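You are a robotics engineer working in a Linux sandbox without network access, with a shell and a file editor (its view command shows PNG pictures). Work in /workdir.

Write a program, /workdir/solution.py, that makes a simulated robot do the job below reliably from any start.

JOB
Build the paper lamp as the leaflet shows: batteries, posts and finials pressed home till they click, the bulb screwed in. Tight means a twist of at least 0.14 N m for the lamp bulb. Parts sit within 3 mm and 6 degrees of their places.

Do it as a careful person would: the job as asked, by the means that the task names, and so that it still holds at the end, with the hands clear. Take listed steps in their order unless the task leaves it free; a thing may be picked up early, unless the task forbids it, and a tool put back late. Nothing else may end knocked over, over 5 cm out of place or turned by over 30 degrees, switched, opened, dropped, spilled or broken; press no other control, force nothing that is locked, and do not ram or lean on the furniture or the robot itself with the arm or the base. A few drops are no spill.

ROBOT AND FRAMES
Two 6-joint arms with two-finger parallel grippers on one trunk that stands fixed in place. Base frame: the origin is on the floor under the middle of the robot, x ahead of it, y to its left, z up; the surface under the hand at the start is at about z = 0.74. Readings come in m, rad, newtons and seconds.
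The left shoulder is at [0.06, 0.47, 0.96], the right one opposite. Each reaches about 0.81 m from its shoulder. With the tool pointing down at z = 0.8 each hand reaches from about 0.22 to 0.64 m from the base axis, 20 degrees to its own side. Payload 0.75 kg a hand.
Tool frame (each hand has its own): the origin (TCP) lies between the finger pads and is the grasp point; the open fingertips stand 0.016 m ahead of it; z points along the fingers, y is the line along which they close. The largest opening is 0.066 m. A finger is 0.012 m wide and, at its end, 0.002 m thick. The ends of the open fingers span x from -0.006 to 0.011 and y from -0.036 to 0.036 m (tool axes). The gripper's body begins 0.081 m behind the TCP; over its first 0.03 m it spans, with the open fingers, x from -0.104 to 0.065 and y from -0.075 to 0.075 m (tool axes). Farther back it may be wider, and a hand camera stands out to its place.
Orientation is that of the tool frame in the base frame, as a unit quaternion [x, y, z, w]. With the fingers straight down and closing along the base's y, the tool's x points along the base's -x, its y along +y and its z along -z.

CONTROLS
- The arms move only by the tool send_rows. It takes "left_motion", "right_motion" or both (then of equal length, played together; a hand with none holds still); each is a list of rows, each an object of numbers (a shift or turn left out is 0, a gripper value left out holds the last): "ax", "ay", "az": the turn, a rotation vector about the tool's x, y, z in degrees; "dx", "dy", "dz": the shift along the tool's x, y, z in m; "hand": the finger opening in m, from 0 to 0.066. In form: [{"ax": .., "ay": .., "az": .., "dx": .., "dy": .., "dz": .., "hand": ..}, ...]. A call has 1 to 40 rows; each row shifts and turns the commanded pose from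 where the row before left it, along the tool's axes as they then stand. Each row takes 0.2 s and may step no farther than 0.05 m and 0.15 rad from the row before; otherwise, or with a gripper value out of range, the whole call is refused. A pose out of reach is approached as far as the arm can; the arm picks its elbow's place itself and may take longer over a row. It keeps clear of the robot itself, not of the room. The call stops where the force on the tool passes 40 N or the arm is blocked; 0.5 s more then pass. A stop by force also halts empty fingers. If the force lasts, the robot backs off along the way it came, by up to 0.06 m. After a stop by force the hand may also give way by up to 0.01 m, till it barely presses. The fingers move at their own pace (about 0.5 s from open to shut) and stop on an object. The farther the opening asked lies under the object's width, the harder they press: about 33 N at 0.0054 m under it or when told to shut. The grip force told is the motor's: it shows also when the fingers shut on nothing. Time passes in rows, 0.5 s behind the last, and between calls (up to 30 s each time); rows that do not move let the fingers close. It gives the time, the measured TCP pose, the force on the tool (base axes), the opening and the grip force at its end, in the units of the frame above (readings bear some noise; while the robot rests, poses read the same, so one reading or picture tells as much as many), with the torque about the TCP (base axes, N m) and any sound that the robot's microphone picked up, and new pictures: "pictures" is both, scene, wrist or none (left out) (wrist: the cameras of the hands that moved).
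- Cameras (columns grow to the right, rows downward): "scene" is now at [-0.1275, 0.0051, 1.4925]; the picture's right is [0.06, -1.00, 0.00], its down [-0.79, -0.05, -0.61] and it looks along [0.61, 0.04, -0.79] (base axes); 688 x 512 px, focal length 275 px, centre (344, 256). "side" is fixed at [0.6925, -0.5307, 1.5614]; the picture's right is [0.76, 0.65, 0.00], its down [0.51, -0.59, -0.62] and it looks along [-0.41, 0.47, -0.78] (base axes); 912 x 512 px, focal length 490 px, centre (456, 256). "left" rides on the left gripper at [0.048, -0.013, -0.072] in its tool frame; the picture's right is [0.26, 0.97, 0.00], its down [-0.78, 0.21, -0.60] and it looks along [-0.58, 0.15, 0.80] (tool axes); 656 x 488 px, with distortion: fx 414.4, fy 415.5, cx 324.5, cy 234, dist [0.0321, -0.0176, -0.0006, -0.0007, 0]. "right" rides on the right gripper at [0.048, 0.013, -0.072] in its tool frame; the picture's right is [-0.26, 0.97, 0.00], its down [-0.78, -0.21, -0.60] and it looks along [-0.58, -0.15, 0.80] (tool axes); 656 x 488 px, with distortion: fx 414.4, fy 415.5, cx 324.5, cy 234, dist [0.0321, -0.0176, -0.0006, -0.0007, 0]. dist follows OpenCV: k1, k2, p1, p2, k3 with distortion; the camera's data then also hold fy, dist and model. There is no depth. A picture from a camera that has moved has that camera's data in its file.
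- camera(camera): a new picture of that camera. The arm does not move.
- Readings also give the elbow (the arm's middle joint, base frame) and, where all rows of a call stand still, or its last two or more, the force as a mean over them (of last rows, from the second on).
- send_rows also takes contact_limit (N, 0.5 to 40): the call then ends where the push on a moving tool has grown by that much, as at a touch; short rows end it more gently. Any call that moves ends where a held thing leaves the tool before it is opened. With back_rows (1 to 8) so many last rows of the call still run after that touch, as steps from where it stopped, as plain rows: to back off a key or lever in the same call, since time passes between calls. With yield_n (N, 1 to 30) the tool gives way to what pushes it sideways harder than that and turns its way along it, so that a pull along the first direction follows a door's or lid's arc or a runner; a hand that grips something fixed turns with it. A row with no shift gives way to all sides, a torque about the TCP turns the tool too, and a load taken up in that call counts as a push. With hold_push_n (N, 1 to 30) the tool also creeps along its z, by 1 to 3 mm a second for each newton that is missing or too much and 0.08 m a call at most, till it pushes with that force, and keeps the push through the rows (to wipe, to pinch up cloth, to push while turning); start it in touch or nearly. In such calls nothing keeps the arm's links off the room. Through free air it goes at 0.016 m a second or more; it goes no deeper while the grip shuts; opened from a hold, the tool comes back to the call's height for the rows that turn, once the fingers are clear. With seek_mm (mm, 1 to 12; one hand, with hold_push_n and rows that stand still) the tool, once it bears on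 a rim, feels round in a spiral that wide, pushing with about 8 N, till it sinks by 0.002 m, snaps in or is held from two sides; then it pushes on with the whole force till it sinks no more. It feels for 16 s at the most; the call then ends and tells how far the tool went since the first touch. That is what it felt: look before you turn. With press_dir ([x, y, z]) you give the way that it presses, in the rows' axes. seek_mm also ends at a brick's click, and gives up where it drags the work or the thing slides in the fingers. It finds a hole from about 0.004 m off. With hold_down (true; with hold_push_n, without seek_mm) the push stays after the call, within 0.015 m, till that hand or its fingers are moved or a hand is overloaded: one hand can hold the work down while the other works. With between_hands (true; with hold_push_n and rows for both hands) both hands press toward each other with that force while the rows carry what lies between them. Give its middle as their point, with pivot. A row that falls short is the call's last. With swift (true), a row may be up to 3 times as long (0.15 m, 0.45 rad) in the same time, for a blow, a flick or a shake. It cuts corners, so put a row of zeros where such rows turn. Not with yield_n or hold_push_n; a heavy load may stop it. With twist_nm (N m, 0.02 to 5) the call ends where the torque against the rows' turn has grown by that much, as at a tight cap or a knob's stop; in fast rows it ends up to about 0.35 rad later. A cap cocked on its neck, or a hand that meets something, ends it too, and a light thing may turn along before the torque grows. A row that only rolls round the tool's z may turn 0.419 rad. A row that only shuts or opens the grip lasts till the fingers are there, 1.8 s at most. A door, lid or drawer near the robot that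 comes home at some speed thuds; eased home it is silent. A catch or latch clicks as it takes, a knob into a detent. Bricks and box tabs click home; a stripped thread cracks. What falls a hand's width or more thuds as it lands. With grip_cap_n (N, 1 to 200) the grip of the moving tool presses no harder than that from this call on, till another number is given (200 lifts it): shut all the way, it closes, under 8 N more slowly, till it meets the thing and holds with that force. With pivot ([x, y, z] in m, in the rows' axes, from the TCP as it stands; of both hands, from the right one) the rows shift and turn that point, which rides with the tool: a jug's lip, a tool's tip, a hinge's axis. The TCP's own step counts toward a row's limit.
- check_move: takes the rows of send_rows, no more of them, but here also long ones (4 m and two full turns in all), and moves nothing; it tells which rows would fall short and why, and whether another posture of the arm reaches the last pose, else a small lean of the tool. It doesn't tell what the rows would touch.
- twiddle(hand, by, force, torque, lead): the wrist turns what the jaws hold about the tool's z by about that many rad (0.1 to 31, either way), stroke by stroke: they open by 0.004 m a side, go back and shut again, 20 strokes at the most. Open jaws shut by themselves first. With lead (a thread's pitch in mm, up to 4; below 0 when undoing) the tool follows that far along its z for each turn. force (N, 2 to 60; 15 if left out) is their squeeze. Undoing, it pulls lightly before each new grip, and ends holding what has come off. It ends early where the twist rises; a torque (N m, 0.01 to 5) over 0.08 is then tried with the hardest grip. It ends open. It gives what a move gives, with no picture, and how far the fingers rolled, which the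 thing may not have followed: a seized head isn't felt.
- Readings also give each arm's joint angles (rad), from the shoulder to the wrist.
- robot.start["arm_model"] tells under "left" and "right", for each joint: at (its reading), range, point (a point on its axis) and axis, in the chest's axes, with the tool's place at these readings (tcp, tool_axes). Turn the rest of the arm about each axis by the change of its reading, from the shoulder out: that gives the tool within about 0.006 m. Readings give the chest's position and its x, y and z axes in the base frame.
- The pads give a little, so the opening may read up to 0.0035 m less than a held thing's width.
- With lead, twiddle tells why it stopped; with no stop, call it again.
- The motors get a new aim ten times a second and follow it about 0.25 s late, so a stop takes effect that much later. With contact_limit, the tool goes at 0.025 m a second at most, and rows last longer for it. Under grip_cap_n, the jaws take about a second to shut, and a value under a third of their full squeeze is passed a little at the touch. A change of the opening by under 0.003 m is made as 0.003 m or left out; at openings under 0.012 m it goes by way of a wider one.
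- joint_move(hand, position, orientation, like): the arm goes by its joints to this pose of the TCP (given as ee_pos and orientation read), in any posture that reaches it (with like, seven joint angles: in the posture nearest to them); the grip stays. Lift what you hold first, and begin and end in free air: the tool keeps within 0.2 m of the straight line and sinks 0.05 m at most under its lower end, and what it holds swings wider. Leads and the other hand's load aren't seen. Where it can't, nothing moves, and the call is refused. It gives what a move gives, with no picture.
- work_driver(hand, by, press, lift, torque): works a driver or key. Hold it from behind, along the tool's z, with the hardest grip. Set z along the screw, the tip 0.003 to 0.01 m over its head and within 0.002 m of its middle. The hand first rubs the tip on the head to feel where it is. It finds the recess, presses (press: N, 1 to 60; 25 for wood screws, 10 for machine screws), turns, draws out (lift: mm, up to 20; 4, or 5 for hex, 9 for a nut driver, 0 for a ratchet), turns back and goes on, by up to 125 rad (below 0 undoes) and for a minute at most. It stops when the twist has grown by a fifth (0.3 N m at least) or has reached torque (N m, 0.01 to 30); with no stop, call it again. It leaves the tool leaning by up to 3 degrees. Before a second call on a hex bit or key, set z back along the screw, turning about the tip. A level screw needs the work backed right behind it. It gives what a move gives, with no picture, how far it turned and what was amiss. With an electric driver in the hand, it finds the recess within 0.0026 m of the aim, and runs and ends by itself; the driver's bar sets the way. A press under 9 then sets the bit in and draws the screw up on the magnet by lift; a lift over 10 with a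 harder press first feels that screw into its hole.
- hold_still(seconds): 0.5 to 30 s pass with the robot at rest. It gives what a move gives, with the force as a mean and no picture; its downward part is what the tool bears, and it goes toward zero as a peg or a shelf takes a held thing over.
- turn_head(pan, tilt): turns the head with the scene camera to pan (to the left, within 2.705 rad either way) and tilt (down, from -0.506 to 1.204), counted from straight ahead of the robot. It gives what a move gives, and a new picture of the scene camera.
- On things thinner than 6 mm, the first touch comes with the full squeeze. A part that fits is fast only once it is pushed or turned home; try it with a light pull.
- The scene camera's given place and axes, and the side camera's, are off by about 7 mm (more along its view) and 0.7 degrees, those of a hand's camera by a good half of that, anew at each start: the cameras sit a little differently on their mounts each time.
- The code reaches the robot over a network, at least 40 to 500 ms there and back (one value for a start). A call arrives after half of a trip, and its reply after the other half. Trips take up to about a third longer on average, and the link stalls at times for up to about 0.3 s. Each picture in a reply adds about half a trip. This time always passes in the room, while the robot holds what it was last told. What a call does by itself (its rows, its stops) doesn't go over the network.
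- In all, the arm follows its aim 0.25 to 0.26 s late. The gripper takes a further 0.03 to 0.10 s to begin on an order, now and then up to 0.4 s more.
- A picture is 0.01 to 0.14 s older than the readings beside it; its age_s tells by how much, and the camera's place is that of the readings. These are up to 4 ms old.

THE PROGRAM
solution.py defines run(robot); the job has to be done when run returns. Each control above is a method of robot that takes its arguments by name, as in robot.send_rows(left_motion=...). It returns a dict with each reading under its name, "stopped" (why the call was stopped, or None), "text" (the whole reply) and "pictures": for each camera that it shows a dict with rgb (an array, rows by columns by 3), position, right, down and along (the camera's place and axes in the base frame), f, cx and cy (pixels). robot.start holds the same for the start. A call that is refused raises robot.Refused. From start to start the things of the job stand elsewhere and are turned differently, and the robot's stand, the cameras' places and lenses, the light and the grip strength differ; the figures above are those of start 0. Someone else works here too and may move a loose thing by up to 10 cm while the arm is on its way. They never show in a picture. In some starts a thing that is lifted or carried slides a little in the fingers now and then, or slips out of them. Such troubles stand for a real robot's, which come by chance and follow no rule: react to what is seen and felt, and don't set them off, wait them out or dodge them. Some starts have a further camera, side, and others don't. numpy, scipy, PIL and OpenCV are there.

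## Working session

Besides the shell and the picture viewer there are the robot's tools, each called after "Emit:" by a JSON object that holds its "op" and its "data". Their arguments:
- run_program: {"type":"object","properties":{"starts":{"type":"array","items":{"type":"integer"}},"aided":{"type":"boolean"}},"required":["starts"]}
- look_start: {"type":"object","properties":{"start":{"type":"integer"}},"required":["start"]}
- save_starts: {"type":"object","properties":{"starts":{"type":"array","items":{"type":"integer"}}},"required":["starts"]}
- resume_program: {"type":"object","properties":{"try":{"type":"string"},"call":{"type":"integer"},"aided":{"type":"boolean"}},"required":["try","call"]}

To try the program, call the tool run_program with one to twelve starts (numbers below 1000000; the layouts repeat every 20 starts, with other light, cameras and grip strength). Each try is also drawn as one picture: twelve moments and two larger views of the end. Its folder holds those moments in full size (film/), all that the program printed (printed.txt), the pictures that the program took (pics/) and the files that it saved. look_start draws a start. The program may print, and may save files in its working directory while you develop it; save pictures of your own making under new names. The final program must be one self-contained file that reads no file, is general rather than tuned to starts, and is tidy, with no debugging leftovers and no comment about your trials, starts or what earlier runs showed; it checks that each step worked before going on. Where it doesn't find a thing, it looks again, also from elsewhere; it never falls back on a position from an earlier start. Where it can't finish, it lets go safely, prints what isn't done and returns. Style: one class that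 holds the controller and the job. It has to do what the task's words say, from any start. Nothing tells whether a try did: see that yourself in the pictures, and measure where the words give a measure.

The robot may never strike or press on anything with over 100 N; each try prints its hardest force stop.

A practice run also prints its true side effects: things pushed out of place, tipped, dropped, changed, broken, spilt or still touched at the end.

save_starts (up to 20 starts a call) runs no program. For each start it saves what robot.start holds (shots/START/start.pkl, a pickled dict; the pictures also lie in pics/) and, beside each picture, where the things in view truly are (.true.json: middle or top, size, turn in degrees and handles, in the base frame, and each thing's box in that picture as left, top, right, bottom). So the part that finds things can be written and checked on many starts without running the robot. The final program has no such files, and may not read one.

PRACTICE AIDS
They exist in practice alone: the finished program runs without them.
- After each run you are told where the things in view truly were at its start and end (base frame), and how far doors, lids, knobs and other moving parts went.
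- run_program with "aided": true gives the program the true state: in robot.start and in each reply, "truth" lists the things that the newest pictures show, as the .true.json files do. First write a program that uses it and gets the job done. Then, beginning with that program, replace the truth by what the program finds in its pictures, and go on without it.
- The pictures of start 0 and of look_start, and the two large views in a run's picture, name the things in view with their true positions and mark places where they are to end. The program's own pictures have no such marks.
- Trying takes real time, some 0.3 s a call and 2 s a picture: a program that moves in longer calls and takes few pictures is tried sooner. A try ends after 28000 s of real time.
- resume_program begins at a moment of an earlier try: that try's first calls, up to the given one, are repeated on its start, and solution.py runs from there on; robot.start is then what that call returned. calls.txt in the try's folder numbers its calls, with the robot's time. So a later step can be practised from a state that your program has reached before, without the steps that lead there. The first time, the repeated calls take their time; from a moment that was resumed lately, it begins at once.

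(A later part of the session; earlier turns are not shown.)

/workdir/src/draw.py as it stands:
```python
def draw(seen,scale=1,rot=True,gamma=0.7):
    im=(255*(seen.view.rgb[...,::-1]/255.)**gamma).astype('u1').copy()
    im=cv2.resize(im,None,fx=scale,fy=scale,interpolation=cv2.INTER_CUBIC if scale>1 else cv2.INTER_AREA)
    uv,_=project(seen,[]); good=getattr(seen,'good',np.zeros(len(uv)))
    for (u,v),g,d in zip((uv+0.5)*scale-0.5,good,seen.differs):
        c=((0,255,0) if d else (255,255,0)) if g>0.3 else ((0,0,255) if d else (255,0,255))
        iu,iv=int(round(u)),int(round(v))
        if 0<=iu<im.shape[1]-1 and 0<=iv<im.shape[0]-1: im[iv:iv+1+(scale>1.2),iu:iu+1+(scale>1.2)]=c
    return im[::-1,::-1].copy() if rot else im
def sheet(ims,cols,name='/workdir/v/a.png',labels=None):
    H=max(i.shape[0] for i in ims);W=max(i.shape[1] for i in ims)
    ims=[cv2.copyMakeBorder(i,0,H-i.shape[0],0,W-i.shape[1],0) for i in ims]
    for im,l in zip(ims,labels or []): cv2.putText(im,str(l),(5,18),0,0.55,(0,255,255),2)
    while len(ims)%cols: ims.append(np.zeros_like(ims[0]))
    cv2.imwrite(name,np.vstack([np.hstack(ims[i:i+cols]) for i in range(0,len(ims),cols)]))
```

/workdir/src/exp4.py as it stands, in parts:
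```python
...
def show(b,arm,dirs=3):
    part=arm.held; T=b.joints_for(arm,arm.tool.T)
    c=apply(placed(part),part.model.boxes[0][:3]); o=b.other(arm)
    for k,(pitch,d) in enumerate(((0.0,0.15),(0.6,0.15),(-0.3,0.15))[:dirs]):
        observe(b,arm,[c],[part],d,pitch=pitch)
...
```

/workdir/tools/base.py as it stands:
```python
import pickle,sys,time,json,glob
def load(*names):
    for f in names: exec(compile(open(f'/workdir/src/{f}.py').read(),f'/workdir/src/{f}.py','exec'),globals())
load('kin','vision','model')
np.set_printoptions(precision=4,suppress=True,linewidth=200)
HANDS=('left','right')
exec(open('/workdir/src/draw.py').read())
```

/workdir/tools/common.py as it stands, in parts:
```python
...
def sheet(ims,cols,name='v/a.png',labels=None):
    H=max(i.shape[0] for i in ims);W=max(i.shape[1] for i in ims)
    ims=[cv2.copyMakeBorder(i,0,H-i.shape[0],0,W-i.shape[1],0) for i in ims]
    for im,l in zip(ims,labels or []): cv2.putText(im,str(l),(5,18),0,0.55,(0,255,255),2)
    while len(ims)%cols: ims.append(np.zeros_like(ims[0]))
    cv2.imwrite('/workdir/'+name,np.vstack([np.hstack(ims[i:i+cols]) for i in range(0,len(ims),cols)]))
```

Emit:
{"op": "run_program", "data": {"starts": [0,1,2,5,8]}}

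```text
start 0: the program ran to its end; ended at 249 s after 110 calls; force stops 1, the hardest at 40 N; side effects: hanji post0 is still touched; hanji panel0 is still touched; picture: runs/009_start0/film.png
truly, at the start (base frame, m): paper panel middle [0.33, -0.148, 0.816], turned 0.0 degrees; paper panel middle [0.33, -0.208, 0.816], turned 0.0 degrees; paper panel middle [0.33, -0.268, 0.816], turned 0.0 degrees; paper panel middle [0.33, -0.328, 0.816], turned 0.0 degrees; top frame middle [0.49, 0.22, 0.767], turned -90.0 degrees; lamp roof middle [0.5, -0.19, 0.771], turned -90.0 degrees; lamp battery middle [0.3, 0.079, 0.756], turned -19.0 degrees; lamp battery middle [0.344, -0.008, 0.756], turned -82.0 degrees; lamp bulb middle [0.352, -0.09, 0.765], turned 142.0 degrees; corner post middle [0.335, 0.15, 0.837], turned -90.0 degrees; brass finial middle [0.443, -0.284, 0.759], turned 18.0 degrees; corner post middle [0.335, 0.215, 0.837], turned -90.0 degrees; brass finial middle [0.578, -0.193, 0.759], turned 75.0 degrees; corner post middle [0.335, 0.28, 0.837], turned -90.0 degrees; brass finial middle [0.411, -0.154, 0.759], turned -73.0 degrees; corner post middle [0.335, 0.345, 0.837], turned -90.0 degrees
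truly, at the end (base frame, m): paper panel middle [0.328, -0.157, 0.816], turned 0.0 degrees; paper panel middle [0.33, -0.208, 0.816], turned 0.0 degrees; paper panel middle [0.33, -0.268, 0.816], turned 0.0 degrees; paper panel middle [0.33, -0.328, 0.816], turned 0.0 degrees; top frame middle [0.49, 0.22, 0.767], turned -90.0 degrees; lamp roof middle [0.5, -0.19, 0.771], turned -90.0 degrees; lamp battery middle [0.3, 0.079, 0.756], turned -19.0 degrees; lamp battery middle [0.344, -0.008, 0.756], turned -82.0 degrees; lamp bulb middle [0.351, -0.09, 0.765], turned 142.0 degrees; corner post middle [0.41, -0.103, 0.85], turned 170.0 degrees; brass finial middle [0.443, -0.284, 0.759], turned 18.0 degrees; corner post middle [0.335, 0.215, 0.837], turned -90.0 degrees; brass finial middle [0.578, -0.193, 0.759], turned 75.0 degrees; corner post middle [0.335, 0.28, 0.837], turned -90.0 degrees; brass finial middle [0.411, -0.154, 0.759], turned -73.0 degrees; corner post middle [0.335, 0.345, 0.837], turned -90.0 degrees

start 1: the program ran to its end; ended at 147 s after 80 calls; force stops 0; side effects: none; picture: runs/009_start1/film.png
truly, at the start (base frame, m): paper panel middle [0.33, -0.198, 0.816], turned 0.0 degrees; paper panel middle [0.33, -0.258, 0.816], turned 0.0 degrees; paper panel middle [0.33, -0.318, 0.816], turned 0.0 degrees; paper panel middle [0.33, -0.378, 0.816], turned 0.0 degrees; top frame middle [0.49, 0.17, 0.767], turned -90.0 degrees; lamp roof middle [0.532, -0.268, 0.771], turned -17.0 degrees; lamp battery middle [0.282, -0.141, 0.756], turned -83.0 degrees; lamp battery middle [0.364, -0.152, 0.756], turned -24.0 degrees; lamp bulb middle [0.371, -0.039, 0.765], turned 29.0 degrees; corner post middle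 [0.335, 0.1, 0.837], turned -90.0 degrees; brass finial middle [0.321, -0.161, 0.759], turned 41.0 degrees; corner post middle [0.335, 0.165, 0.837], turned -90.0 degrees; brass finial middle [0.341, -0.44, 0.759], turned -25.0 degrees; corner post middle [0.335, 0.23, 0.837], turned -90.0 degrees; brass finial middle [0.429, -0.328, 0.759], turned -16.0 degrees; corner post middle [0.335, 0.295, 0.837], turned -90.0 degrees
truly, at the end (base frame, m): paper panel middle [0.33, -0.198, 0.816], turned 0.0 degrees; paper panel middle [0.33, -0.258, 0.816], turned 0.0 degrees; paper panel middle [0.33, -0.318, 0.816], turned 0.0 degrees; paper panel middle [0.33, -0.378, 0.816], turned 0.0 degrees; top frame middle [0.49, 0.17, 0.767], turned -90.0 degrees; lamp roof middle [0.532, -0.268, 0.771], turned -17.0 degrees; lamp battery middle [0.282, -0.141, 0.756], turned -83.0 degrees; lamp battery middle [0.528, -0.032, 0.79], turned -79.0 degrees; lamp bulb middle [0.371, -0.039, 0.765], turned 29.0 degrees; corner post middle [0.335, 0.1, 0.837], turned -90.0 degrees; brass finial middle [0.321, -0.161, 0.759], turned 41.0 degrees; corner post middle [0.335, 0.165, 0.837], turned -90.0 degrees; brass finial middle [0.341, -0.44, 0.759], turned -25.0 degrees; corner post middle [0.335, 0.23, 0.837], turned -90.0 degrees; brass finial middle [0.429, -0.328, 0.759], turned -16.0 degrees; corner post middle [0.335, 0.295, 0.837], turned -90.0 degrees

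start 2: the program ran to its end; ended at 126 s after 68 calls; force stops 0; side effects: hanji frame is still touched; picture: runs/009_start2/film.png
truly, at the start (base frame, m): paper panel middle [0.33, -0.148, 0.816], turned 0.0 degrees; paper panel middle [0.33, -0.208, 0.816], turned 0.0 degrees; paper panel middle [0.33, -0.268, 0.816], turned 0.0 degrees; paper panel middle [0.33, -0.328, 0.816], turned 0.0 degrees; top frame middle [0.49, 0.22, 0.767], turned -90.0 degrees; lamp roof middle [0.455, -0.208, 0.771], turned -89.0 degrees; lamp battery middle [0.362, 0.112, 0.756], turned 50.0 degrees; lamp battery middle [0.291, 0.038, 0.756], turned -90.0 degrees; lamp bulb middle [0.367, -0.064, 0.765], turned 96.0 degrees; corner post middle [0.335, 0.15, 0.837], turned -90.0 degrees; brass finial middle [0.423, -0.335, 0.759], turned -94.0 degrees; corner post middle [0.335, 0.215, 0.837], turned -90.0 degrees; brass finial middle [0.541, -0.151, 0.759], turned 51.0 degrees; corner post middle [0.335, 0.28, 0.837], turned -90.0 degrees; brass finial middle [0.531, -0.275, 0.759], turned -89.0 degrees; corner post middle [0.335, 0.345, 0.837], turned -90.0 degrees
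truly, at the end (base frame, m): paper panel middle [0.33, -0.148, 0.816], turned 0.0 degrees; paper panel middle [0.33, -0.208, 0.816], turned 0.0 degrees; paper panel middle [0.33, -0.268, 0.816], turned 0.0 degrees; paper panel middle [0.33, -0.328, 0.816], turned 0.0 degrees; top frame middle [0.492, -0.001, 0.956], turned -90.0 degrees; lamp roof middle [0.455, -0.208, 0.771], turned -89.0 degrees; lamp battery middle [0.362, 0.112, 0.756], turned 50.0 degrees; lamp battery middle [0.291, 0.038, 0.756], turned -90.0 degrees; lamp bulb middle [0.367, -0.064, 0.765], turned 96.0 degrees; corner post middle [0.335, 0.15, 0.837], turned -90.0 degrees; brass finial middle [0.423, -0.335, 0.759], turned -94.0 degrees; corner post middle [0.335, 0.215, 0.837], turned -90.0 degrees; brass finial middle [0.541, -0.151, 0.759], turned 51.0 degrees; corner post middle [0.335, 0.28, 0.837], turned -90.0 degrees; brass finial middle [0.531, -0.275, 0.759], turned -89.0 degrees; corner post middle [0.335, 0.345, 0.837], turned -90.0 degrees

start 5: the program ran to its end; ended at 162 s after 84 calls; force stops 0; side effects: hanji bulb is still touched; picture: runs/009_start5/film.png
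truly, at the start (base frame, m): paper panel middle [0.33, -0.148, 0.816], turned 0.0 degrees; paper panel middle [0.33, -0.208, 0.816], turned 0.0 degrees; paper panel middle [0.33, -0.268, 0.816], turned 0.0 degrees; paper panel middle [0.33, -0.328, 0.816], turned 0.0 degrees; top frame middle [0.49, 0.22, 0.767], turned -90.0 degrees; lamp roof middle [0.514, -0.232, 0.771], turned 25.0 degrees; lamp battery middle [0.312, 0.049, 0.756], turned 10.0 degrees; lamp battery middle [0.321, 0.111, 0.756], turned -48.0 degrees; lamp bulb middle [0.335, -0.06, 0.784], turned -90.0 degrees; corner post middle [0.335, 0.15, 0.837], turned -90.0 degrees; brass finial middle [0.497, -0.116, 0.759], turned -91.0 degrees; corner post middle [0.335, 0.215, 0.837], turned -90.0 degrees; brass finial middle [0.479, -0.378, 0.759], turned -119.0 degrees; corner post middle [0.335, 0.28, 0.837], turned -90.0 degrees; brass finial middle [0.49, -0.329, 0.759], turned -22.0 degrees; corner post middle [0.335, 0.345, 0.837], turned -90.0 degrees
truly, at the end (base frame, m): paper panel middle [0.33, -0.148, 0.816], turned 0.0 degrees; paper panel middle [0.33, -0.208, 0.816], turned 0.0 degrees; paper panel middle [0.33, -0.268, 0.816], turned 0.0 degrees; paper panel middle [0.33, -0.328, 0.816], turned 0.0 degrees; top frame middle [0.49, 0.22, 0.767], turned -90.0 degrees; lamp roof middle [0.514, -0.232, 0.771], turned 25.0 degrees; lamp battery middle [0.312, 0.049, 0.756], turned 10.0 degrees; lamp battery middle [0.321, 0.111, 0.756], turned -48.0 degrees; lamp bulb middle [0.489, 0.001, 0.822], turned -60.0 degrees; corner post middle [0.335, 0.15, 0.837], turned -90.0 degrees; brass finial middle [0.497, -0.116, 0.759], turned -91.0 degrees; corner post middle [0.335,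 0.215, 0.837], turned -90.0 degrees; brass finial middle [0.479, -0.378, 0.759], turned -119.0 degrees; corner post middle [0.335, 0.28, 0.837], turned -90.0 degrees; brass finial middle [0.49, -0.329, 0.759], turned -22.0 degrees; corner post middle [0.335, 0.345, 0.837], turned -90.0 degrees

start 8: the program ran to its end; ended at 77 s after 52 calls; force stops 0; side effects: hanji finial2 is still touched; picture: runs/009_start8/film.png
truly, at the start (base frame, m): paper panel middle [0.33, -0.148, 0.816], turned 0.0 degrees; paper panel middle [0.33, -0.208, 0.816], turned 0.0 degrees; paper panel middle [0.33, -0.268, 0.816], turned 0.0 degrees; paper panel middle [0.33, -0.328, 0.816], turned 0.0 degrees; top frame middle [0.49, 0.22, 0.767], turned -90.0 degrees; lamp roof middle [0.5, -0.19, 0.771], turned -90.0 degrees; lamp battery middle [0.307, -0.007, 0.756], turned 5.0 degrees; lamp battery middle [0.466, -0.108, 0.756], turned 79.0 degrees; lamp bulb middle [0.358, -0.101, 0.765], turned -24.0 degrees; corner post middle [0.335, 0.15, 0.837], turned -90.0 degrees; brass finial middle [0.419, -0.29, 0.759], turned -3.0 degrees; corner post middle [0.335, 0.215, 0.837], turned -90.0 degrees; brass finial middle [0.574, -0.139, 0.759], turned -106.0 degrees; corner post middle [0.335, 0.28, 0.837], turned -90.0 degrees; brass finial middle [0.495, -0.316, 0.759], turned -69.0 degrees; corner post middle [0.335, 0.345, 0.837], turned -90.0 degrees
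truly, at the end (base frame, m): paper panel middle [0.33, -0.148, 0.816], turned 0.0 degrees; paper panel middle [0.33, -0.208, 0.816], turned 0.0 degrees; paper panel middle [0.33, -0.268, 0.816], turned 0.0 degrees; paper panel middle [0.33, -0.328, 0.816], turned 0.0 degrees; top frame middle [0.49, 0.22, 0.767], turned -90.0 degrees; lamp roof middle [0.5, -0.19, 0.771], turned -90.0 degrees; lamp battery middle [0.307, -0.007, 0.756], turned 5.0 degrees; lamp battery middle [0.466, -0.108, 0.756], turned 79.0 degrees; lamp bulb middle [0.358, -0.101, 0.765], turned -24.0 degrees; corner post middle [0.335, 0.15, 0.837], turned -90.0 degrees; brass finial middle [0.419, -0.29, 0.759], turned -3.0 degrees; corner post middle [0.335, 0.215, 0.837], turned -90.0 degrees; brass finial middle [0.574, -0.139, 0.759], turned -106.0 degrees; corner post middle [0.335, 0.28, 0.837], turned -90.0 degrees; brass finial middle [0.494, -0.316, 0.808], turned -67.0 degrees; corner post middle [0.335, 0.345, 0.837], turned -90.0 degrees
t); P=placed(part)
                                                                            ~~~~~~~^^^^^^^^^^^^^^
  File "solution.py", line 1350, in present
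    b.travel(arm,max(best,key=lambda o:o[0])[2])
                 ~~~^^^^^^^^^^^^^^^^^^^^^^^^
ValueError: max() iterable argument is empty
```

```bash
cd /workdir; cat > tools/show.sh <<'E'
#!/bin/bash
# show.sh run from-pattern
sed -n "/$2/,\$p" /workdir/runs/$1/dev.txt | sed 's/ T \[[^]]*\]//; s/left \[[^]]*\]//; s/right \[[^]]*\]//; s/ inhand.*//; s/  */ /g; s/\[ /[/g; s/|stopped in.*//' | grep -v "^ " | cut -c1-${3:-170}
E
chmod +x tools/show.sh; tools/show.sh 009_start0 "see 15"; tools/show.sh 009_start1 "plan" ; tools/show.sh 009_start5 "plan"; tools/show.sh 009_start2 "plan"
```

```text
[47 89] see 15 [0.79 475.67] base [0.83 319.62] [-0. 0. 0. 0. -0. 0.1]
[49 91] see 16 [0.69 294.77] base [0.75 210.78] [-0. 0. 0. 0. 0. 0.]
[51 97] see 17 [0.9 515.34] base [0.89 387.03] [0. 0. 0. -0. -0.1 0.1]
[53 104] see 18 [0.78 1010.75] base [0.98 138.52] [-0. -0. -0. 0. -0. -0.1]
[55 109] see 19 [0.82 759.53] base [0.85 284.84] [0. -0. 0. 0. -0. -0.]
[55 109] plan 16 [-0.6216 0. -0.7833] 0.663 0.01825
[57 116] see 20 [0.83 554.41] post [0.91 189.03] [-0. 0.1 0.1 0.6 0.2 4.9]
[59 119] at part left at [-157.9 149.4 136.5] miss [0.1 -0.4 -0.9] [-2. -3. -3.] F [-2.4, 4.1, -3.5] w 0.04 0.1
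[60 120] closed left at [-157.1 149.1 136.7] miss [0.9 -0.7 -0.7] [-4. -3. -3.] F [-1.6, 1.4, 0.1] w 0.0187 32.8
[61 122] lifted left at [-157.9 150. 171.9] F [0.1, 0.6, -10.4] w 0.0187 32.8
[62 122] see 21 [0.81 437.38] post [0.73 159.28] [-0.5 -0.5 1.3 -1.5 10.7 25.1]
[66 135] see 22 [0.68 1148.25] post [0.44 267.37] [1.3 -0. 0.1 0. -9.3 -3.8]
[69 142] see 23 [0.76 962.27] post [0.51 311.34] [-0.1 -0. -0. 0.3 -0.5 -1.8]
[73 159] see 24 [0.7 624.45] post [0.6 278.57] [-0. 0. -0. 0.1 0.1 0.8]
[78 183] see 25 [0.68 1336.17] post [0.56 510.48] [0. -0.1 -0. -0.4 -0.5 1.1]
[78 183] CHECKPOINT handover call 78
[78 183] second grip (np.float64(0.031766892247168874), np.float64(3.141592653589793), np.float64(1.2), 0)
[81 188] see 26 [0.47 579.67] post [0.42 325.38] [-0. -0. -0. -0. -0.1 -0.3]
[85 194] at part right at [-97.8 -7.3 223.5] miss [-0.8 -0.3 -0.9] [-3. 9. -3.] F [2.6, 4.0, -8.6] w 0.04 0
[87 194] see 27 [0.42 414.73] post [0.41 276.36] [0. 0. -0. 0. -0.1 -0.3]
[88 197] closed right at [-97.6 -7.2 225. ] miss [-0.6 -0.1 0.5] [-2. 5. -2.] F [2.3, 1.0, -1.2] w 0.0191 33.3
[92 200] see 28 [0.65 466.39] post [0.71 332.41] [0.8 1.1 -0.2 5.6 -4.5 8.5]
[98 218] see 29 [0.58 1025.75] post [0.44 334.71] [-0.1 0. -0.2 -0.1 -0. -0.7]
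[98 218] post off [1.3 6.5 41.7] axis [24. -27. 999.]
[98 218] CHECKPOINT post call 98
[99 221] h 0.022 right at [-56.6 -61. 120.3] miss [2.9 4.5 19.2] [32. 25. -19.] F [-8.0, -2.7, 26.8] w 0.0191 33.2
[99 221] post off [1.4 6.6 41.4] axis [24. -33. 999.]
[100 222] REPLY right stopped in row 3 (right hand): the force on the tool passed its limit at 40 N (the readings are from after the stop); the commanded pose is now the 
[100 222] h 0.02 right at [-54.4 -59.8 121.9] miss [5.1 5.7 22.7] [39. 19. -19.] F [2.2, 1.7, 2.0] w 0.0191 32.8
[100 222] post off [3.9 8.3 43. ] axis [19. -39. 999.]
[101 224] REPLY right None stops so far: 1, the hardest at 40 N
[101 224] h 0.019 right at [-54.1 -60.2 121. ] miss [5.4 5.2 22.8] [39. 23. -25.] F [3.8, 3.1, 22.9] w 0.0191 33.4
[101 224] post off [4.1 7.8 42.1] axis [22. -39. 999.]
[103 224] see 30 [0.59 1016.59] post [0.44 339.23] [-0. 0. -0. -0.1 -0.1 -0.5]
[103 224] post off [4.8 9. 42.1] axis [25. -39. 999.]
[104 243] REPLY right None the right tool went since the first touch: [-0.0025, -0.0003, 0.0028]|stops so far: 1, the hardest at 40 N
[104 243] pushed 8 right at [-56.6 -60.7 124. ] F [-0.9, -1.3, 16.2] w 0.0191 32.6
[104 243] post off [4.7 7.9 45.1] axis [-22. -47. 999.]
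[106 243] see 31 [0.67 933.33] post [0.73 337.02] [-0. -0. -0.1 -0.4 -0.2 -0.5]
[106 243] post off [5.7 8.9 45. ] axis [-20. -45. 999.]
[107 246] REPLY right None stops so far: 1, the hardest at 40 N
[107 246] opened right at [-56.7 -60.7 124.4] F [-2.3, -1.2, 1.2] w 0.04 0.1
[108 248] REPLY right None stops so far: 1, the hardest at 40 N
[110 248] see 32 [0.35 791.51] post [0.03 258.81] [0. 0. 0. 0. 0. 0.]
[110 248] post off [4.3 8.1 45.5] axis [-16. -50. 999.]
[110 248] cpu 18.68 real 418.9 MB 237
[46 82] plan 17 [-0.4536 0. -0.8912] 0.2087 0.002016
[48 86] see 15 [0.92 218.11] battery [0.92 78.19] [-0.1 0. 0. 0.9 5.8 -1.7]
[51 90] at part right at [-116.5 -80.7 16.5] miss [-0.5 0.1 -0.6] [0. 2. 0.] F [12.0, 17.1, -3.5] w 0.0299 0.1
[52 92] closed right at [-116.5 -81.3 16.1] miss [-0.5 -0.5 -1. ] [6. 2. -4.] F [14.5, 18.0, 0.3] w 0.013 25.1
[53 94] lifted right at [-118.5 -83.4 71.3] F [0.1, 1.5, -7.8] w 0.013 25.1
[54 94] see 16 [0.76 269.17] battery [0.73 70.01] [-0.5 -0.1 1. -7.4 4.1 -0.2]
[58 104] see 17 [0.68 1121.66] battery [0.81 135.83] [0.6 0. 0.1 -1.7 -5.4 -0. ]
[61 112] see 18 [0.75 871.81] battery [0.71 150.12] [-0.2 0. -0.1 0.5 6.1 0.4]
[67 124] see 19 [0.74 1115.42] battery [0.73 129.4 ] [0. -0. -0. -0.1 -1.8 -0.1]
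[67 124] battery off [1.9 -0.7 29. ] axis [1. -10. 1000.]
[67 124] CHECKPOINT battery0 call 67
[68 126] h 0.022 right at [40.3 8.4 81. ] miss [2.2 -0.3 0.1] [1. -3. -6.] F [-9.2, -7.1, 5.8] w 0.013 24.7
[68 126] battery off [2.4 -0.3 22.1] axis [-3. -1. 1000.]
[69 127] h 0.02 right at [37.4 9.1 77.4] miss [-0.7 0.3 -1.5] [-4. -6. 3.] F [-6.7, -5.0, 6.8] w 0.013 25.1
[69 127] battery off [-0.5 0.2 18.5] axis [-6. 4. 1000.]
[70 128] h 0.019 right at [37.8 9.9 78.3] miss [-0.4 1.1 0.5] [7. 2. -3.] F [-10.1, -6.0, 5.5] w 0.013 25.2
[70 128] battery off [-0.5 1.4 19.6] axis [2. -7. 1000.]
[72 128] see 20 [0.75 1058.86] battery [0.64 128.18] [-0. 0. -0. 0. -0.4 0.1]
[72 128] battery off [-1.2 1.1 19.5] axis [4. -10. 1000.]
[73 133] REPLY right stopped in row 2 (right hand): it sank and bears again, or is held from two sides; the commanded pose is now the measured one the right tool went sin
[73 133] pushed 10 right at [40.7 10.9 61.6] F [-3.1, -0.7, 0.9] w 0.013 24.7
[73 133] battery off [2.2 3.3 3. ] axis [9. -26. 1000.]
[75 133] see 21 [0.64 841.17] battery [0.29 91.18] [-0. 0. -0. 0.1 0.2 0.1]
[75 133] battery off [1.5 2.8 3.1] axis [10. -27. 1000.]
[76 136] opened right at [40.8 11.1 62.3] F [-1.0, 0.1, 0.7] w 0.022 0
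[79 137] see 22 [0.73 953.05] battery [0.81 117.2 ] [-2.7 1.7 0.2 -8.1 3. 1.1]
[79 137] battery off [0.6 0.9 3.9] axis [0. -25. 1000.]
[80 147] no plan
[80 147] cpu 14.13 real 226.5 MB 164
[45 83] plan 896 [0.4127 0.7148 -0.5646] 0.263 0.03016
[47 89] see 15 [0.64 441.26] bulb [0.84 99.59] [-0.2 -0.3 0.1 -6. 3. -4.6]
[52 96] at part left at [-155.9 -58.7 54.3] miss [-1.4 0.7 -3.1] [-1. -3. 3.] F [15.6, -19.7, -6.7] w 0.0601 0
[53 98] closed left at [-156.8 -58. 55.3] miss [-2.3 1.5 -2.1] [2. 1. 4.] F [8.0, -10.0, -0.3] w 0.0387 13
[54 101] lifted left at [-157.7 -55. 110.3] F [-1.7, 0.1, -8.3] w 0.0387 13.5
[55 101] see 16 [0.65 399.73] bulb [0.43 117.29] [0.5 -0.9 0.4 -28.7 -61.5 -0.6]
[59 108] see 17 [0.68 1200.98] bulb [0.55 218.23] [0.1 -0.3 -0.1 -9.7 -4.8 0.5]
[62 114] see 18 [0.77 1213.71] bulb [0.5 204.01] [-0. -0. -0. -3.6 -0. 0. ]
[69 138] see 19 [0.71 944.41] bulb [0.36 178.52] [0. -0. 0. -1.1 -0.1 -1. ]
[69 138] bulb off [0.4 0.2 21.1] axis [6. 2. 1000.]
[69 138] CHECKPOINT bulb call 69
[70 141] h 0.016 left at [-0.3 2.3 98.9] miss [-0.6 0.8 -4.4] [-0. 1. -3.] F [6.5, -4.8, 4.9] w 0.0387 13.1
[70 141] bulb off [-0.7 0.8 11.6] axis [1. 0. 1000.]
[71 142] h 0.014 left at [-0.3 2. 98.6] miss [-0.6 0.5 -2.7] [-2. 2. -1.] F [-15.7, 12.7, 2.7] w 0.0387 13.4
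[71 142] bulb off [-0.8 0.4 11.3] axis [2. 2. 1000.]
[73 142] see 20 [0.74 950.86] bulb [0.39 172.89] [0. 0. 0. -0.8 -0.2 -1.5]
[73 142] bulb off [-1.7 1.4 11.2] axis [3. 3. 1000.]
[74 145] h 0.011 left at [-0.2 1.9 98.4] miss [-0.6 0.5 0.2] [4. 1. -2.] F [-20.4, 16.1, 0.8] w 0.0387 13.6
[74 145] bulb off [-0.6 0.7 11.2] axis [1. -4. 1000.]
[75 146] h 0.008 left at [0.4 1.4 97.5] miss [0.1 -0. 2.2] [-1. 3. 3.] F [-3.5, 2.3, 5.3] w 0.0387 13.7
[75 146] bulb off [-0.1 -0.1 10.2] axis [3. 1. 1000.]
[77 146] see 21 [0.74 891.46] bulb [0.39 159.57] [0. -0. 0. -0.5 -0. -1.6]
[77 146] bulb off [-1. 0.8 10.2] axis [4. 2. 1000.]
[78 149] h 0.005 left at [1.1 1.7 93.4] miss [0.8 0.2 1.1] [-2. 1. 3.] F [-0.5, 2.0, 9.3] w 0.0387 14
[78 149] bulb off [0.7 0.1 6.1] axis [1. 2. 1000.]
[79 150] h 0.002 left at [1.2 0.8 91.2] miss [0.8 -0.6 1.9] [-6. -7. 0.] F [14.0, -9.9, 9.9] w 0.0389 14.7
[79 150] bulb off [1.2 -0.9 3.9] axis [-7. 6. 1000.]
[81 150] see 22 [0.62 857.27] bulb [0.13 139.11] [0. 0. 0. -0.1 0.1 -0.3]
[81 150] bulb off [-0. -1.1 2.4] axis [-10. 7. 1000.]
[82 160] REPLY left stopped in row 2 (left hand): it sank and bears again, or is held from two sides; the commanded pose is now the measured one the left tool went since 
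[82 160] pushed 5 left at [0.4 -1.5 83. ] F [2.4, -2.5, 0.0] w 0.0354 13.1
[82 160] bulb off [0.9 -2.6 -4.2] axis [-15. -5. 1000.]
[84 160] see 23 [0.62 803.63] bulb [0.03 102.66] [0. 0. 0. -0.1 0.1 0. ]
[84 160] bulb off [0. -2. -4.1] axis [-14. -5. 1000.]
[84 160] CHECKPOINT bulbin call 84
[84 160] cpu 15.21 real 254.9 MB 177
[47 83] plan 20 [0. 0.8253 -0.5646] 0.4834 0.005973
[50 94] see 16 [0.65 542.71] frame [0.64 176.21] [0. -0. 0. -0.1 -0. -0.1]
[52 97] at part left at [-60.4 221.1 25.3] miss [-0.2 -0.4 0.6] [-3. -2. 5.] F [-12.3, 5.8, 6.3] w 0.05 0.1
[53 98] closed left at [-58.3 219.9 25. ] miss [1.9 -1.6 0.4] [-1. -3. 8.] F [-4.6, 2.9, 4.0] w 0.0302 32.9
[54 100] lifted left at [-60.9 220.4 48.4] F [3.7, -0.9, -11.5] w 0.0302 32.6
[55 100] see 17 [0.67 325.73] frame [0.54 88.65] [0.8 0.3 1.3 -1.5 -7.6 -16.2]
[55 100] frame off [-0. 220.5 -129.1] axis [10. -8. 1000.]
[59 110] see 18 [0.79 1378.19] frame [0.79 525.49] [0.9 0. -0.6 -2.3 2.7 20.5]
[59 110] frame off [2.7 0.4 37.7] axis [-9. -13. 1000.]
[62 117] see 19 [0.74 1284.45] frame [0.62 590.6 ] [-0. 0. -0. 0. -0.2 -0.4]
[62 117] frame off [2.4 -0.3 37.2] axis [-9. -14. 1000.]
[65 121] see 20 [0.78 1132.77] frame [0.66 464.48] [0. 0. -0. -0.1 0.2 0.1]
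[65 121] frame off [2.3 -0.3 36.5] axis [-9. -14. 1000.]
[68 125] see 21 [0.78 1037.35] frame [0.63 384.46] [0. 0.1 -0. -0.2 0.1 -0.2]
[68 125] frame off [2.3 -0.4 36.1] axis [-8. -15. 1000.]
[68 125] cpu 13.65 real 190.8 MB 183
```

```bash
cd /workdir; grep REPLY runs/009_start1/dev.txt | cut -c150-260; grep REPLY runs/009_start5/dev.txt | cut -c150-260; cat > tools/crop.py <<'E'
# crop.py cols size zoom run:shot:hand[:du:dv[:raw]] ...
import sys,cv2,numpy as np,pickle,glob
exec(open('/workdir/tools/base.py').read())
cols=int(sys.argv[1]); S=int(sys.argv[2]); Z=float(sys.argv[3]); ims=[]; labs=[]
for a in sys.argv[4:]:
    p=a.split(':'); run,shot,h=p[0],int(p[1]),{'l':'left','r':'right'}[p[2]]
    L=[l for l in pickle.load(open(f'/workdir/runs/{run}/log.pkl','rb')) if l.get('shot')==shot][0]
    v=[v for v in L['views'] if v['h']==h][0]
    f=glob.glob(f'/workdir/runs/{run}/pics/{v["call"]:03d}_{h}.*[gG]')[0]
    im=cv2.imread(f)[::-1,::-1]; du,dv=(int(p[3]),int(p[4])) if len(p)>3 else (0,0)
    im=(255*(im/255.)**0.6).astype('u1')
    im=cv2.getRectSubPix(im,(S,S),(331+du,254+dv)); ims.append(cv2.resize(im,None,fx=Z,fy=Z,interpolation=cv2.INTER_CUBIC)); labs.append(a[4:])
sheet(ims,cols,labels=labs)
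E
ls runs/009_start0/pics | sed -n '30,36p'; python3 tools/crop.py 4 200 2 009_start0:{15,16,17,18,19}:l 009_start0:{22,23,24,25}:r 009_start5:{17,18}:r 009_start1:17:l
```

```text
e right tool went since the first touch: [0.0008, 0.0016, -0.0088]|stopped in row 2 (right hand): it sank and b
left tool went since the first touch: [-0.0003, -0.0013, -0.0065]|stopped in row 2 (left hand): it sank and bea
029_left.png
034_right.json
034_right.png
037_right.json
037_right.png
039_right.json
039_right.pngTraceback (most recent call last):
  File "/workdir/tools/crop.py", line 9, in <module>
    f=glob.glob(f'/workdir/runs/{run}/pics/{v["call"]:03d}_{h}.*[gG]')[0]
      ~~~~~~~~~~~~~~~~~~~~~~~~~~~~~~~~~~~~~~~~~~~~~~~~~~~~~~~~~~~~~~~~^^^
IndexError: list index out of range
```

View /workdir/v/a.png

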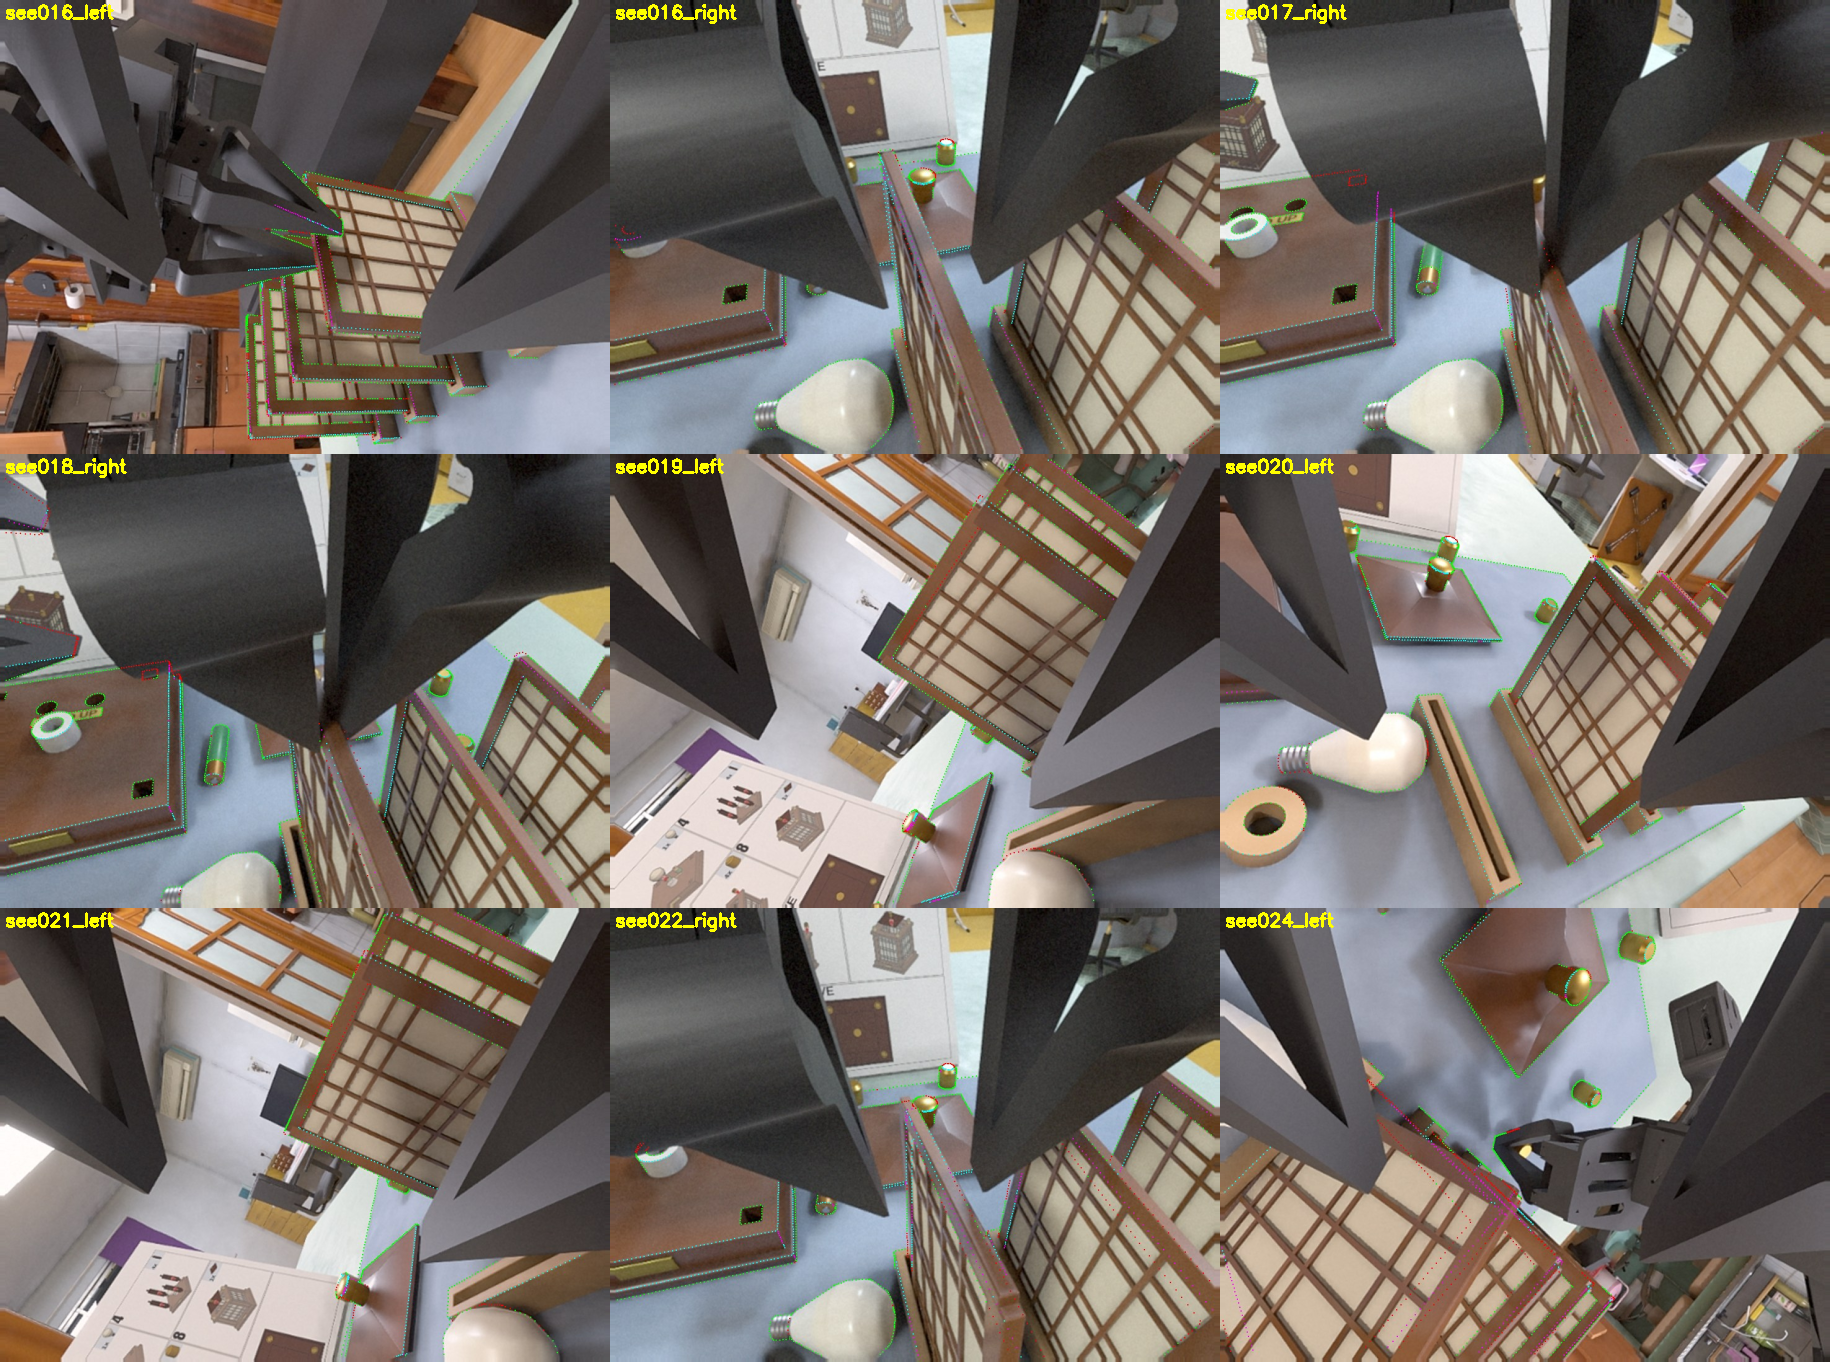

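```bash
cd /workdir; head -14 runs/009_start0/calls.txt | cut -c1-100; tail -3 runs/009_start0/calls.txt | cut -c1-100; ls runs/009_start0/pics | grep png | tr '\n' ' '
```

```text
1 0.2 s camera
2 4.0 s send_rows
3 6.1 s send_rows
4 10.3 s send_rows
5 11.8 s send_rows
6 12.1 s camera
7 13.6 s send_rows
8 14.0 s camera
9 15.5 s send_rows
10 15.9 s camera
11 16.6 s camera
12 20.5 s send_rows
13 20.9 s camera
14 29.4 s send_rows
108 248.1 s send_rows
109 248.4 s camera
110 249.0 s camera
000_left.png 000_right.png 000_scene.png 000_side.png 001_scene.png 008_left.png 010_left.png 012_left.png 013_left.png 016_left.png 019_left.png 021_left.png 024_left.png 026_left.png 029_left.png 034_right.png 037_right.png 039_right.png 040_right.png 043_right.png 045_right.png 048_right.png 050_right.png 053_right.png 055_right.png 059_left.png 062_left.png 065_left.png 068_left.png 070_left.png 074_left.png 080_left.png 084_right.png 085_left.png 088_right.png 089_left.png 093_right.png 094_left.png 100_right.png 101_left.png 103_right.png 104_left.png 110_right.png 111_left.png 115_right.png 116_left.png 123_right.png 124_left.png 128_right.png 129_left.png 132_right.png 133_left.png 136_right.png 137_left.png 
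```

```bash
cd /workdir; cat >> tools/base.py <<'E'
def picture_file(run,call):
    cams=[int(l.split()[0]) for l in open(f'/workdir/runs/{run}/calls.txt') if l.split()[-1]=='camera']
    files=sorted(f for f in glob.glob(f'/workdir/runs/{run}/pics/*.png') if '/000_' not in f)
    files.sort(key=lambda f:int(f.split('/')[-1].split('_')[0]))
    return files[cams.index(call)-len(cams)]
E
sed -i "s#    f=glob.glob.*#    f=picture_file(run,v['call'])#" tools/crop.py; python3 tools/crop.py 4 200 2 009_start0:{15,16,17,18,19}:l 009_start0:{22,23,24,25}:r 009_start5:{17,18}:r 009_start1:17:l && echo ok
```

```text
ok
```

View /workdir/v/a.png

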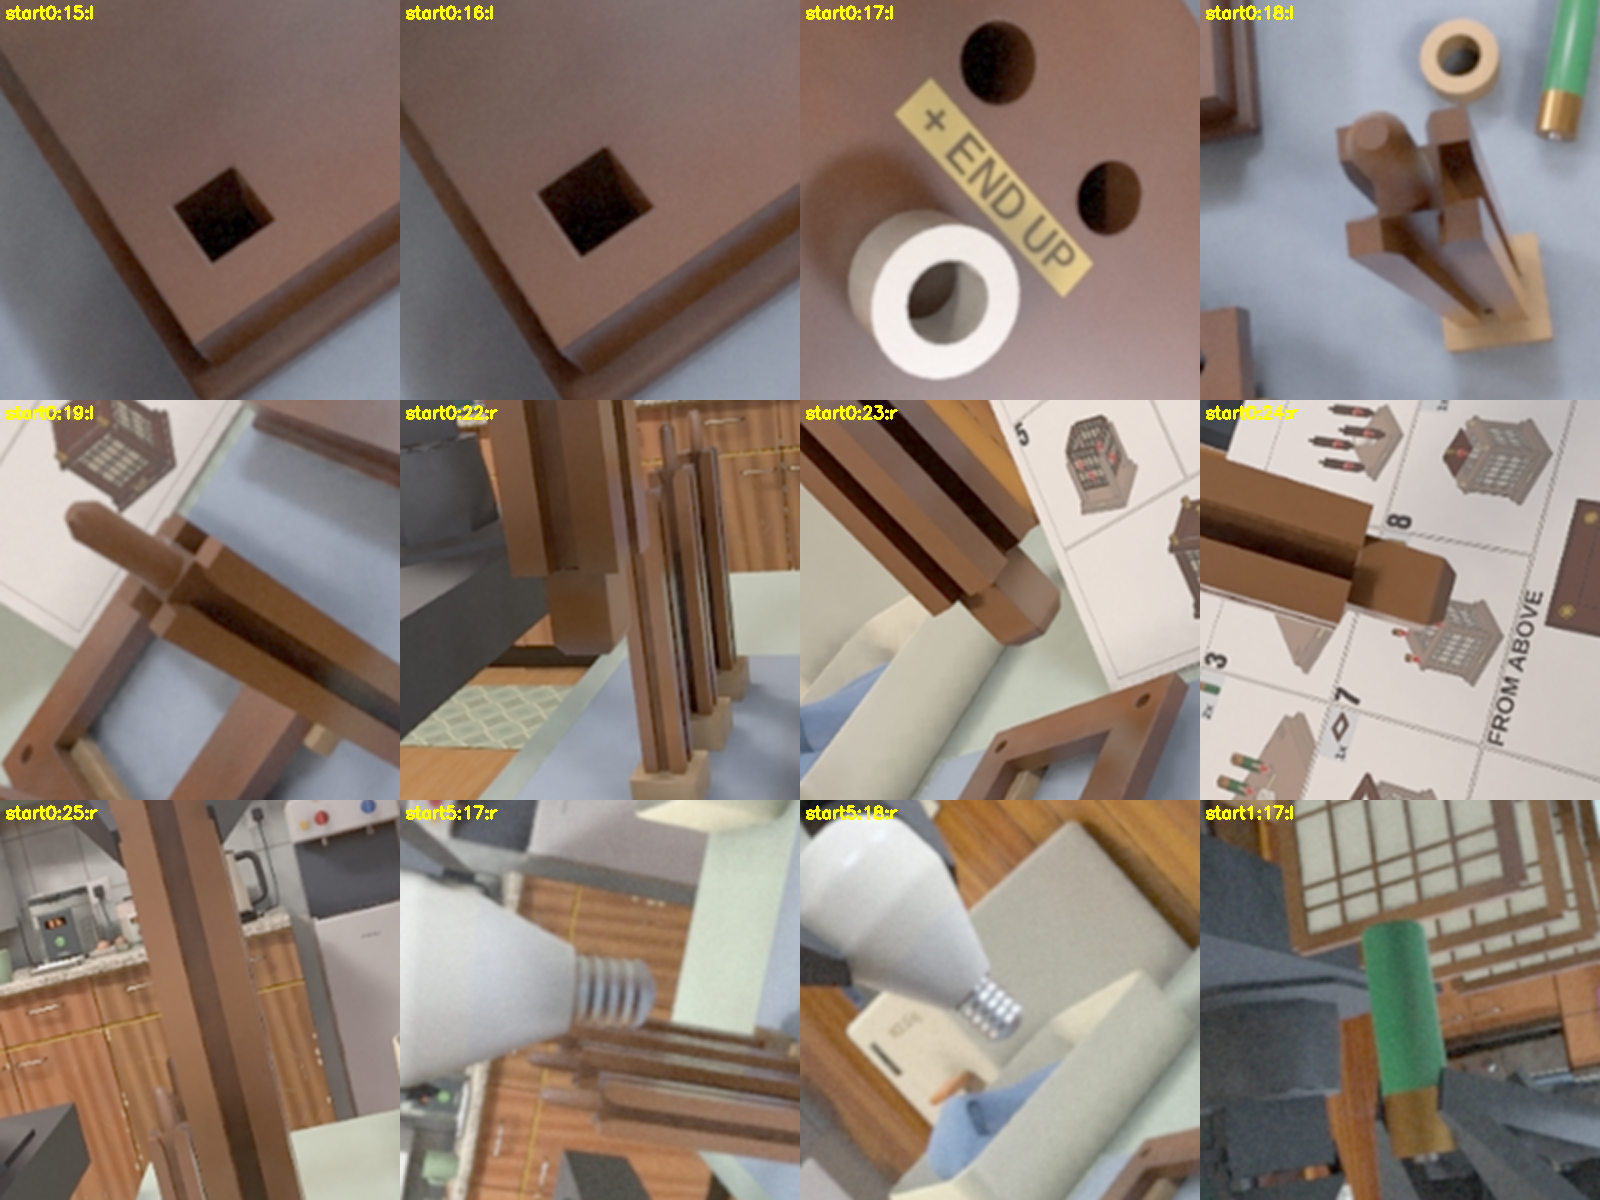

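```bash
cd /workdir; cat tools/shapefit.py; cat > tools/ocrop.py <<'E'
# ocrop.py cols size zoom run:shot:hand[:du:dv] ... (overlays)
import sys,cv2,numpy as np
exec(open('/workdir/src/draw.py').read())
cols=int(sys.argv[1]); S=int(sys.argv[2]); Z=float(sys.argv[3]); ims=[]; labs=[]
for a in sys.argv[4:]:
    p=a.split(':'); h={'l':'left','r':'right'}[p[2]]
    im=cv2.imread(f'/workdir/runs/{p[0]}/see{int(p[1]):03d}_{h}.jpg'); du,dv=(int(p[3]),int(p[4])) if len(p)>3 else (0,0)
    im=cv2.getRectSubPix(im,(int(S*1.5),int(S*1.5)),(1.5*(331+du),1.5*(254+dv))) if S else im
    ims.append(cv2.resize(im,None,fx=Z/1.5,fy=Z/1.5,interpolation=cv2.INTER_CUBIC if Z>1.5 else cv2.INTER_AREA)); labs.append(a[4:])
sheet(ims,cols,labels=labs)
E
python3 tools/ocrop.py 3 180 2.6 009_start0:{18,19}:l 009_start0:{22,23,24,25}:r
```

```text
def shapefit(make,p,items,sigma=0.002,fixed=(),reaches=(5,4,3,2.5,2,2),show=None):
    """items: (node, covariance, [(view, other bodies)])"""
    p=np.array(p,float); p0=p.copy(); sig=np.full(len(p),sigma); sig[list(fixed)]=1e-7
    for reach in reaches:
        m=shape(make(p)); D=np.stack([(shape(make(p+1e-9*np.eye(len(p))[k])).points-m.points)/1e-9 for k in range(len(p))],-1)
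        H=np.diag(1/sig**2); g=H@(p0-p); sup=[]; ims=[]
        for part,T0,cov,views in items:
            part.model=m; r=fit([(v,B+[part],[part]) for v,B in views],[part],[T0],cov,(reach+1,reach)); sup.append(support(r)[0])
            As=[];Bs=[];ys=[];ws=[]
            for seen in r.sights:
                if len(seen.body)<10: continue
                uv,J=project(seen,[part]); place,merit=match(seen,uv,reach)
                A=np.einsum('ni,nia->na',seen.normal,J); As.append(A); Bs.append(np.einsum('ni,nip->np',A[:,:3],D[seen.index]))
                tr=merit/(1+(place/(reach*0.6))**2)**2; c=tr.argmax(1); ar=np.arange(len(c)); ws.append(0.25*seen.weight*tr[ar,c]); ys.append(place[ar,c])
                if show and reach==reaches[-1]:
                    c0=uv.mean(0); w=max(np.ptp(uv,axis=0).max()*0.65,20); s=130/w; im=draw(seen,s,False); 
                    ims.append((seen.weight.sum(),cv2.getRectSubPix(im,(260,260),tuple(float(x) for x in (c0+.5)*s))))
            A,B,y,wt=map(np.concatenate,(As,Bs,ys,ws)); Pi=np.linalg.inv(cov)
            AA=np.linalg.inv((A.T*wt)@A+Pi); AB=(A.T*wt)@B
            H+=(B.T*wt)@B-AB.T@AA@AB; g+=(B.T*wt)@y-AB.T@AA@((A.T*wt)@y-Pi@offset(T0,part.T))
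        p+=np.linalg.solve(H,g)
    print(np.round(sup,2),(p*1e3).round(2),(np.sqrt(np.diag(np.linalg.inv(H)))*1e3).round(2))
    return p,[i for _,i in sorted(ims,key=lambda x:-x[0])[:show]]
```

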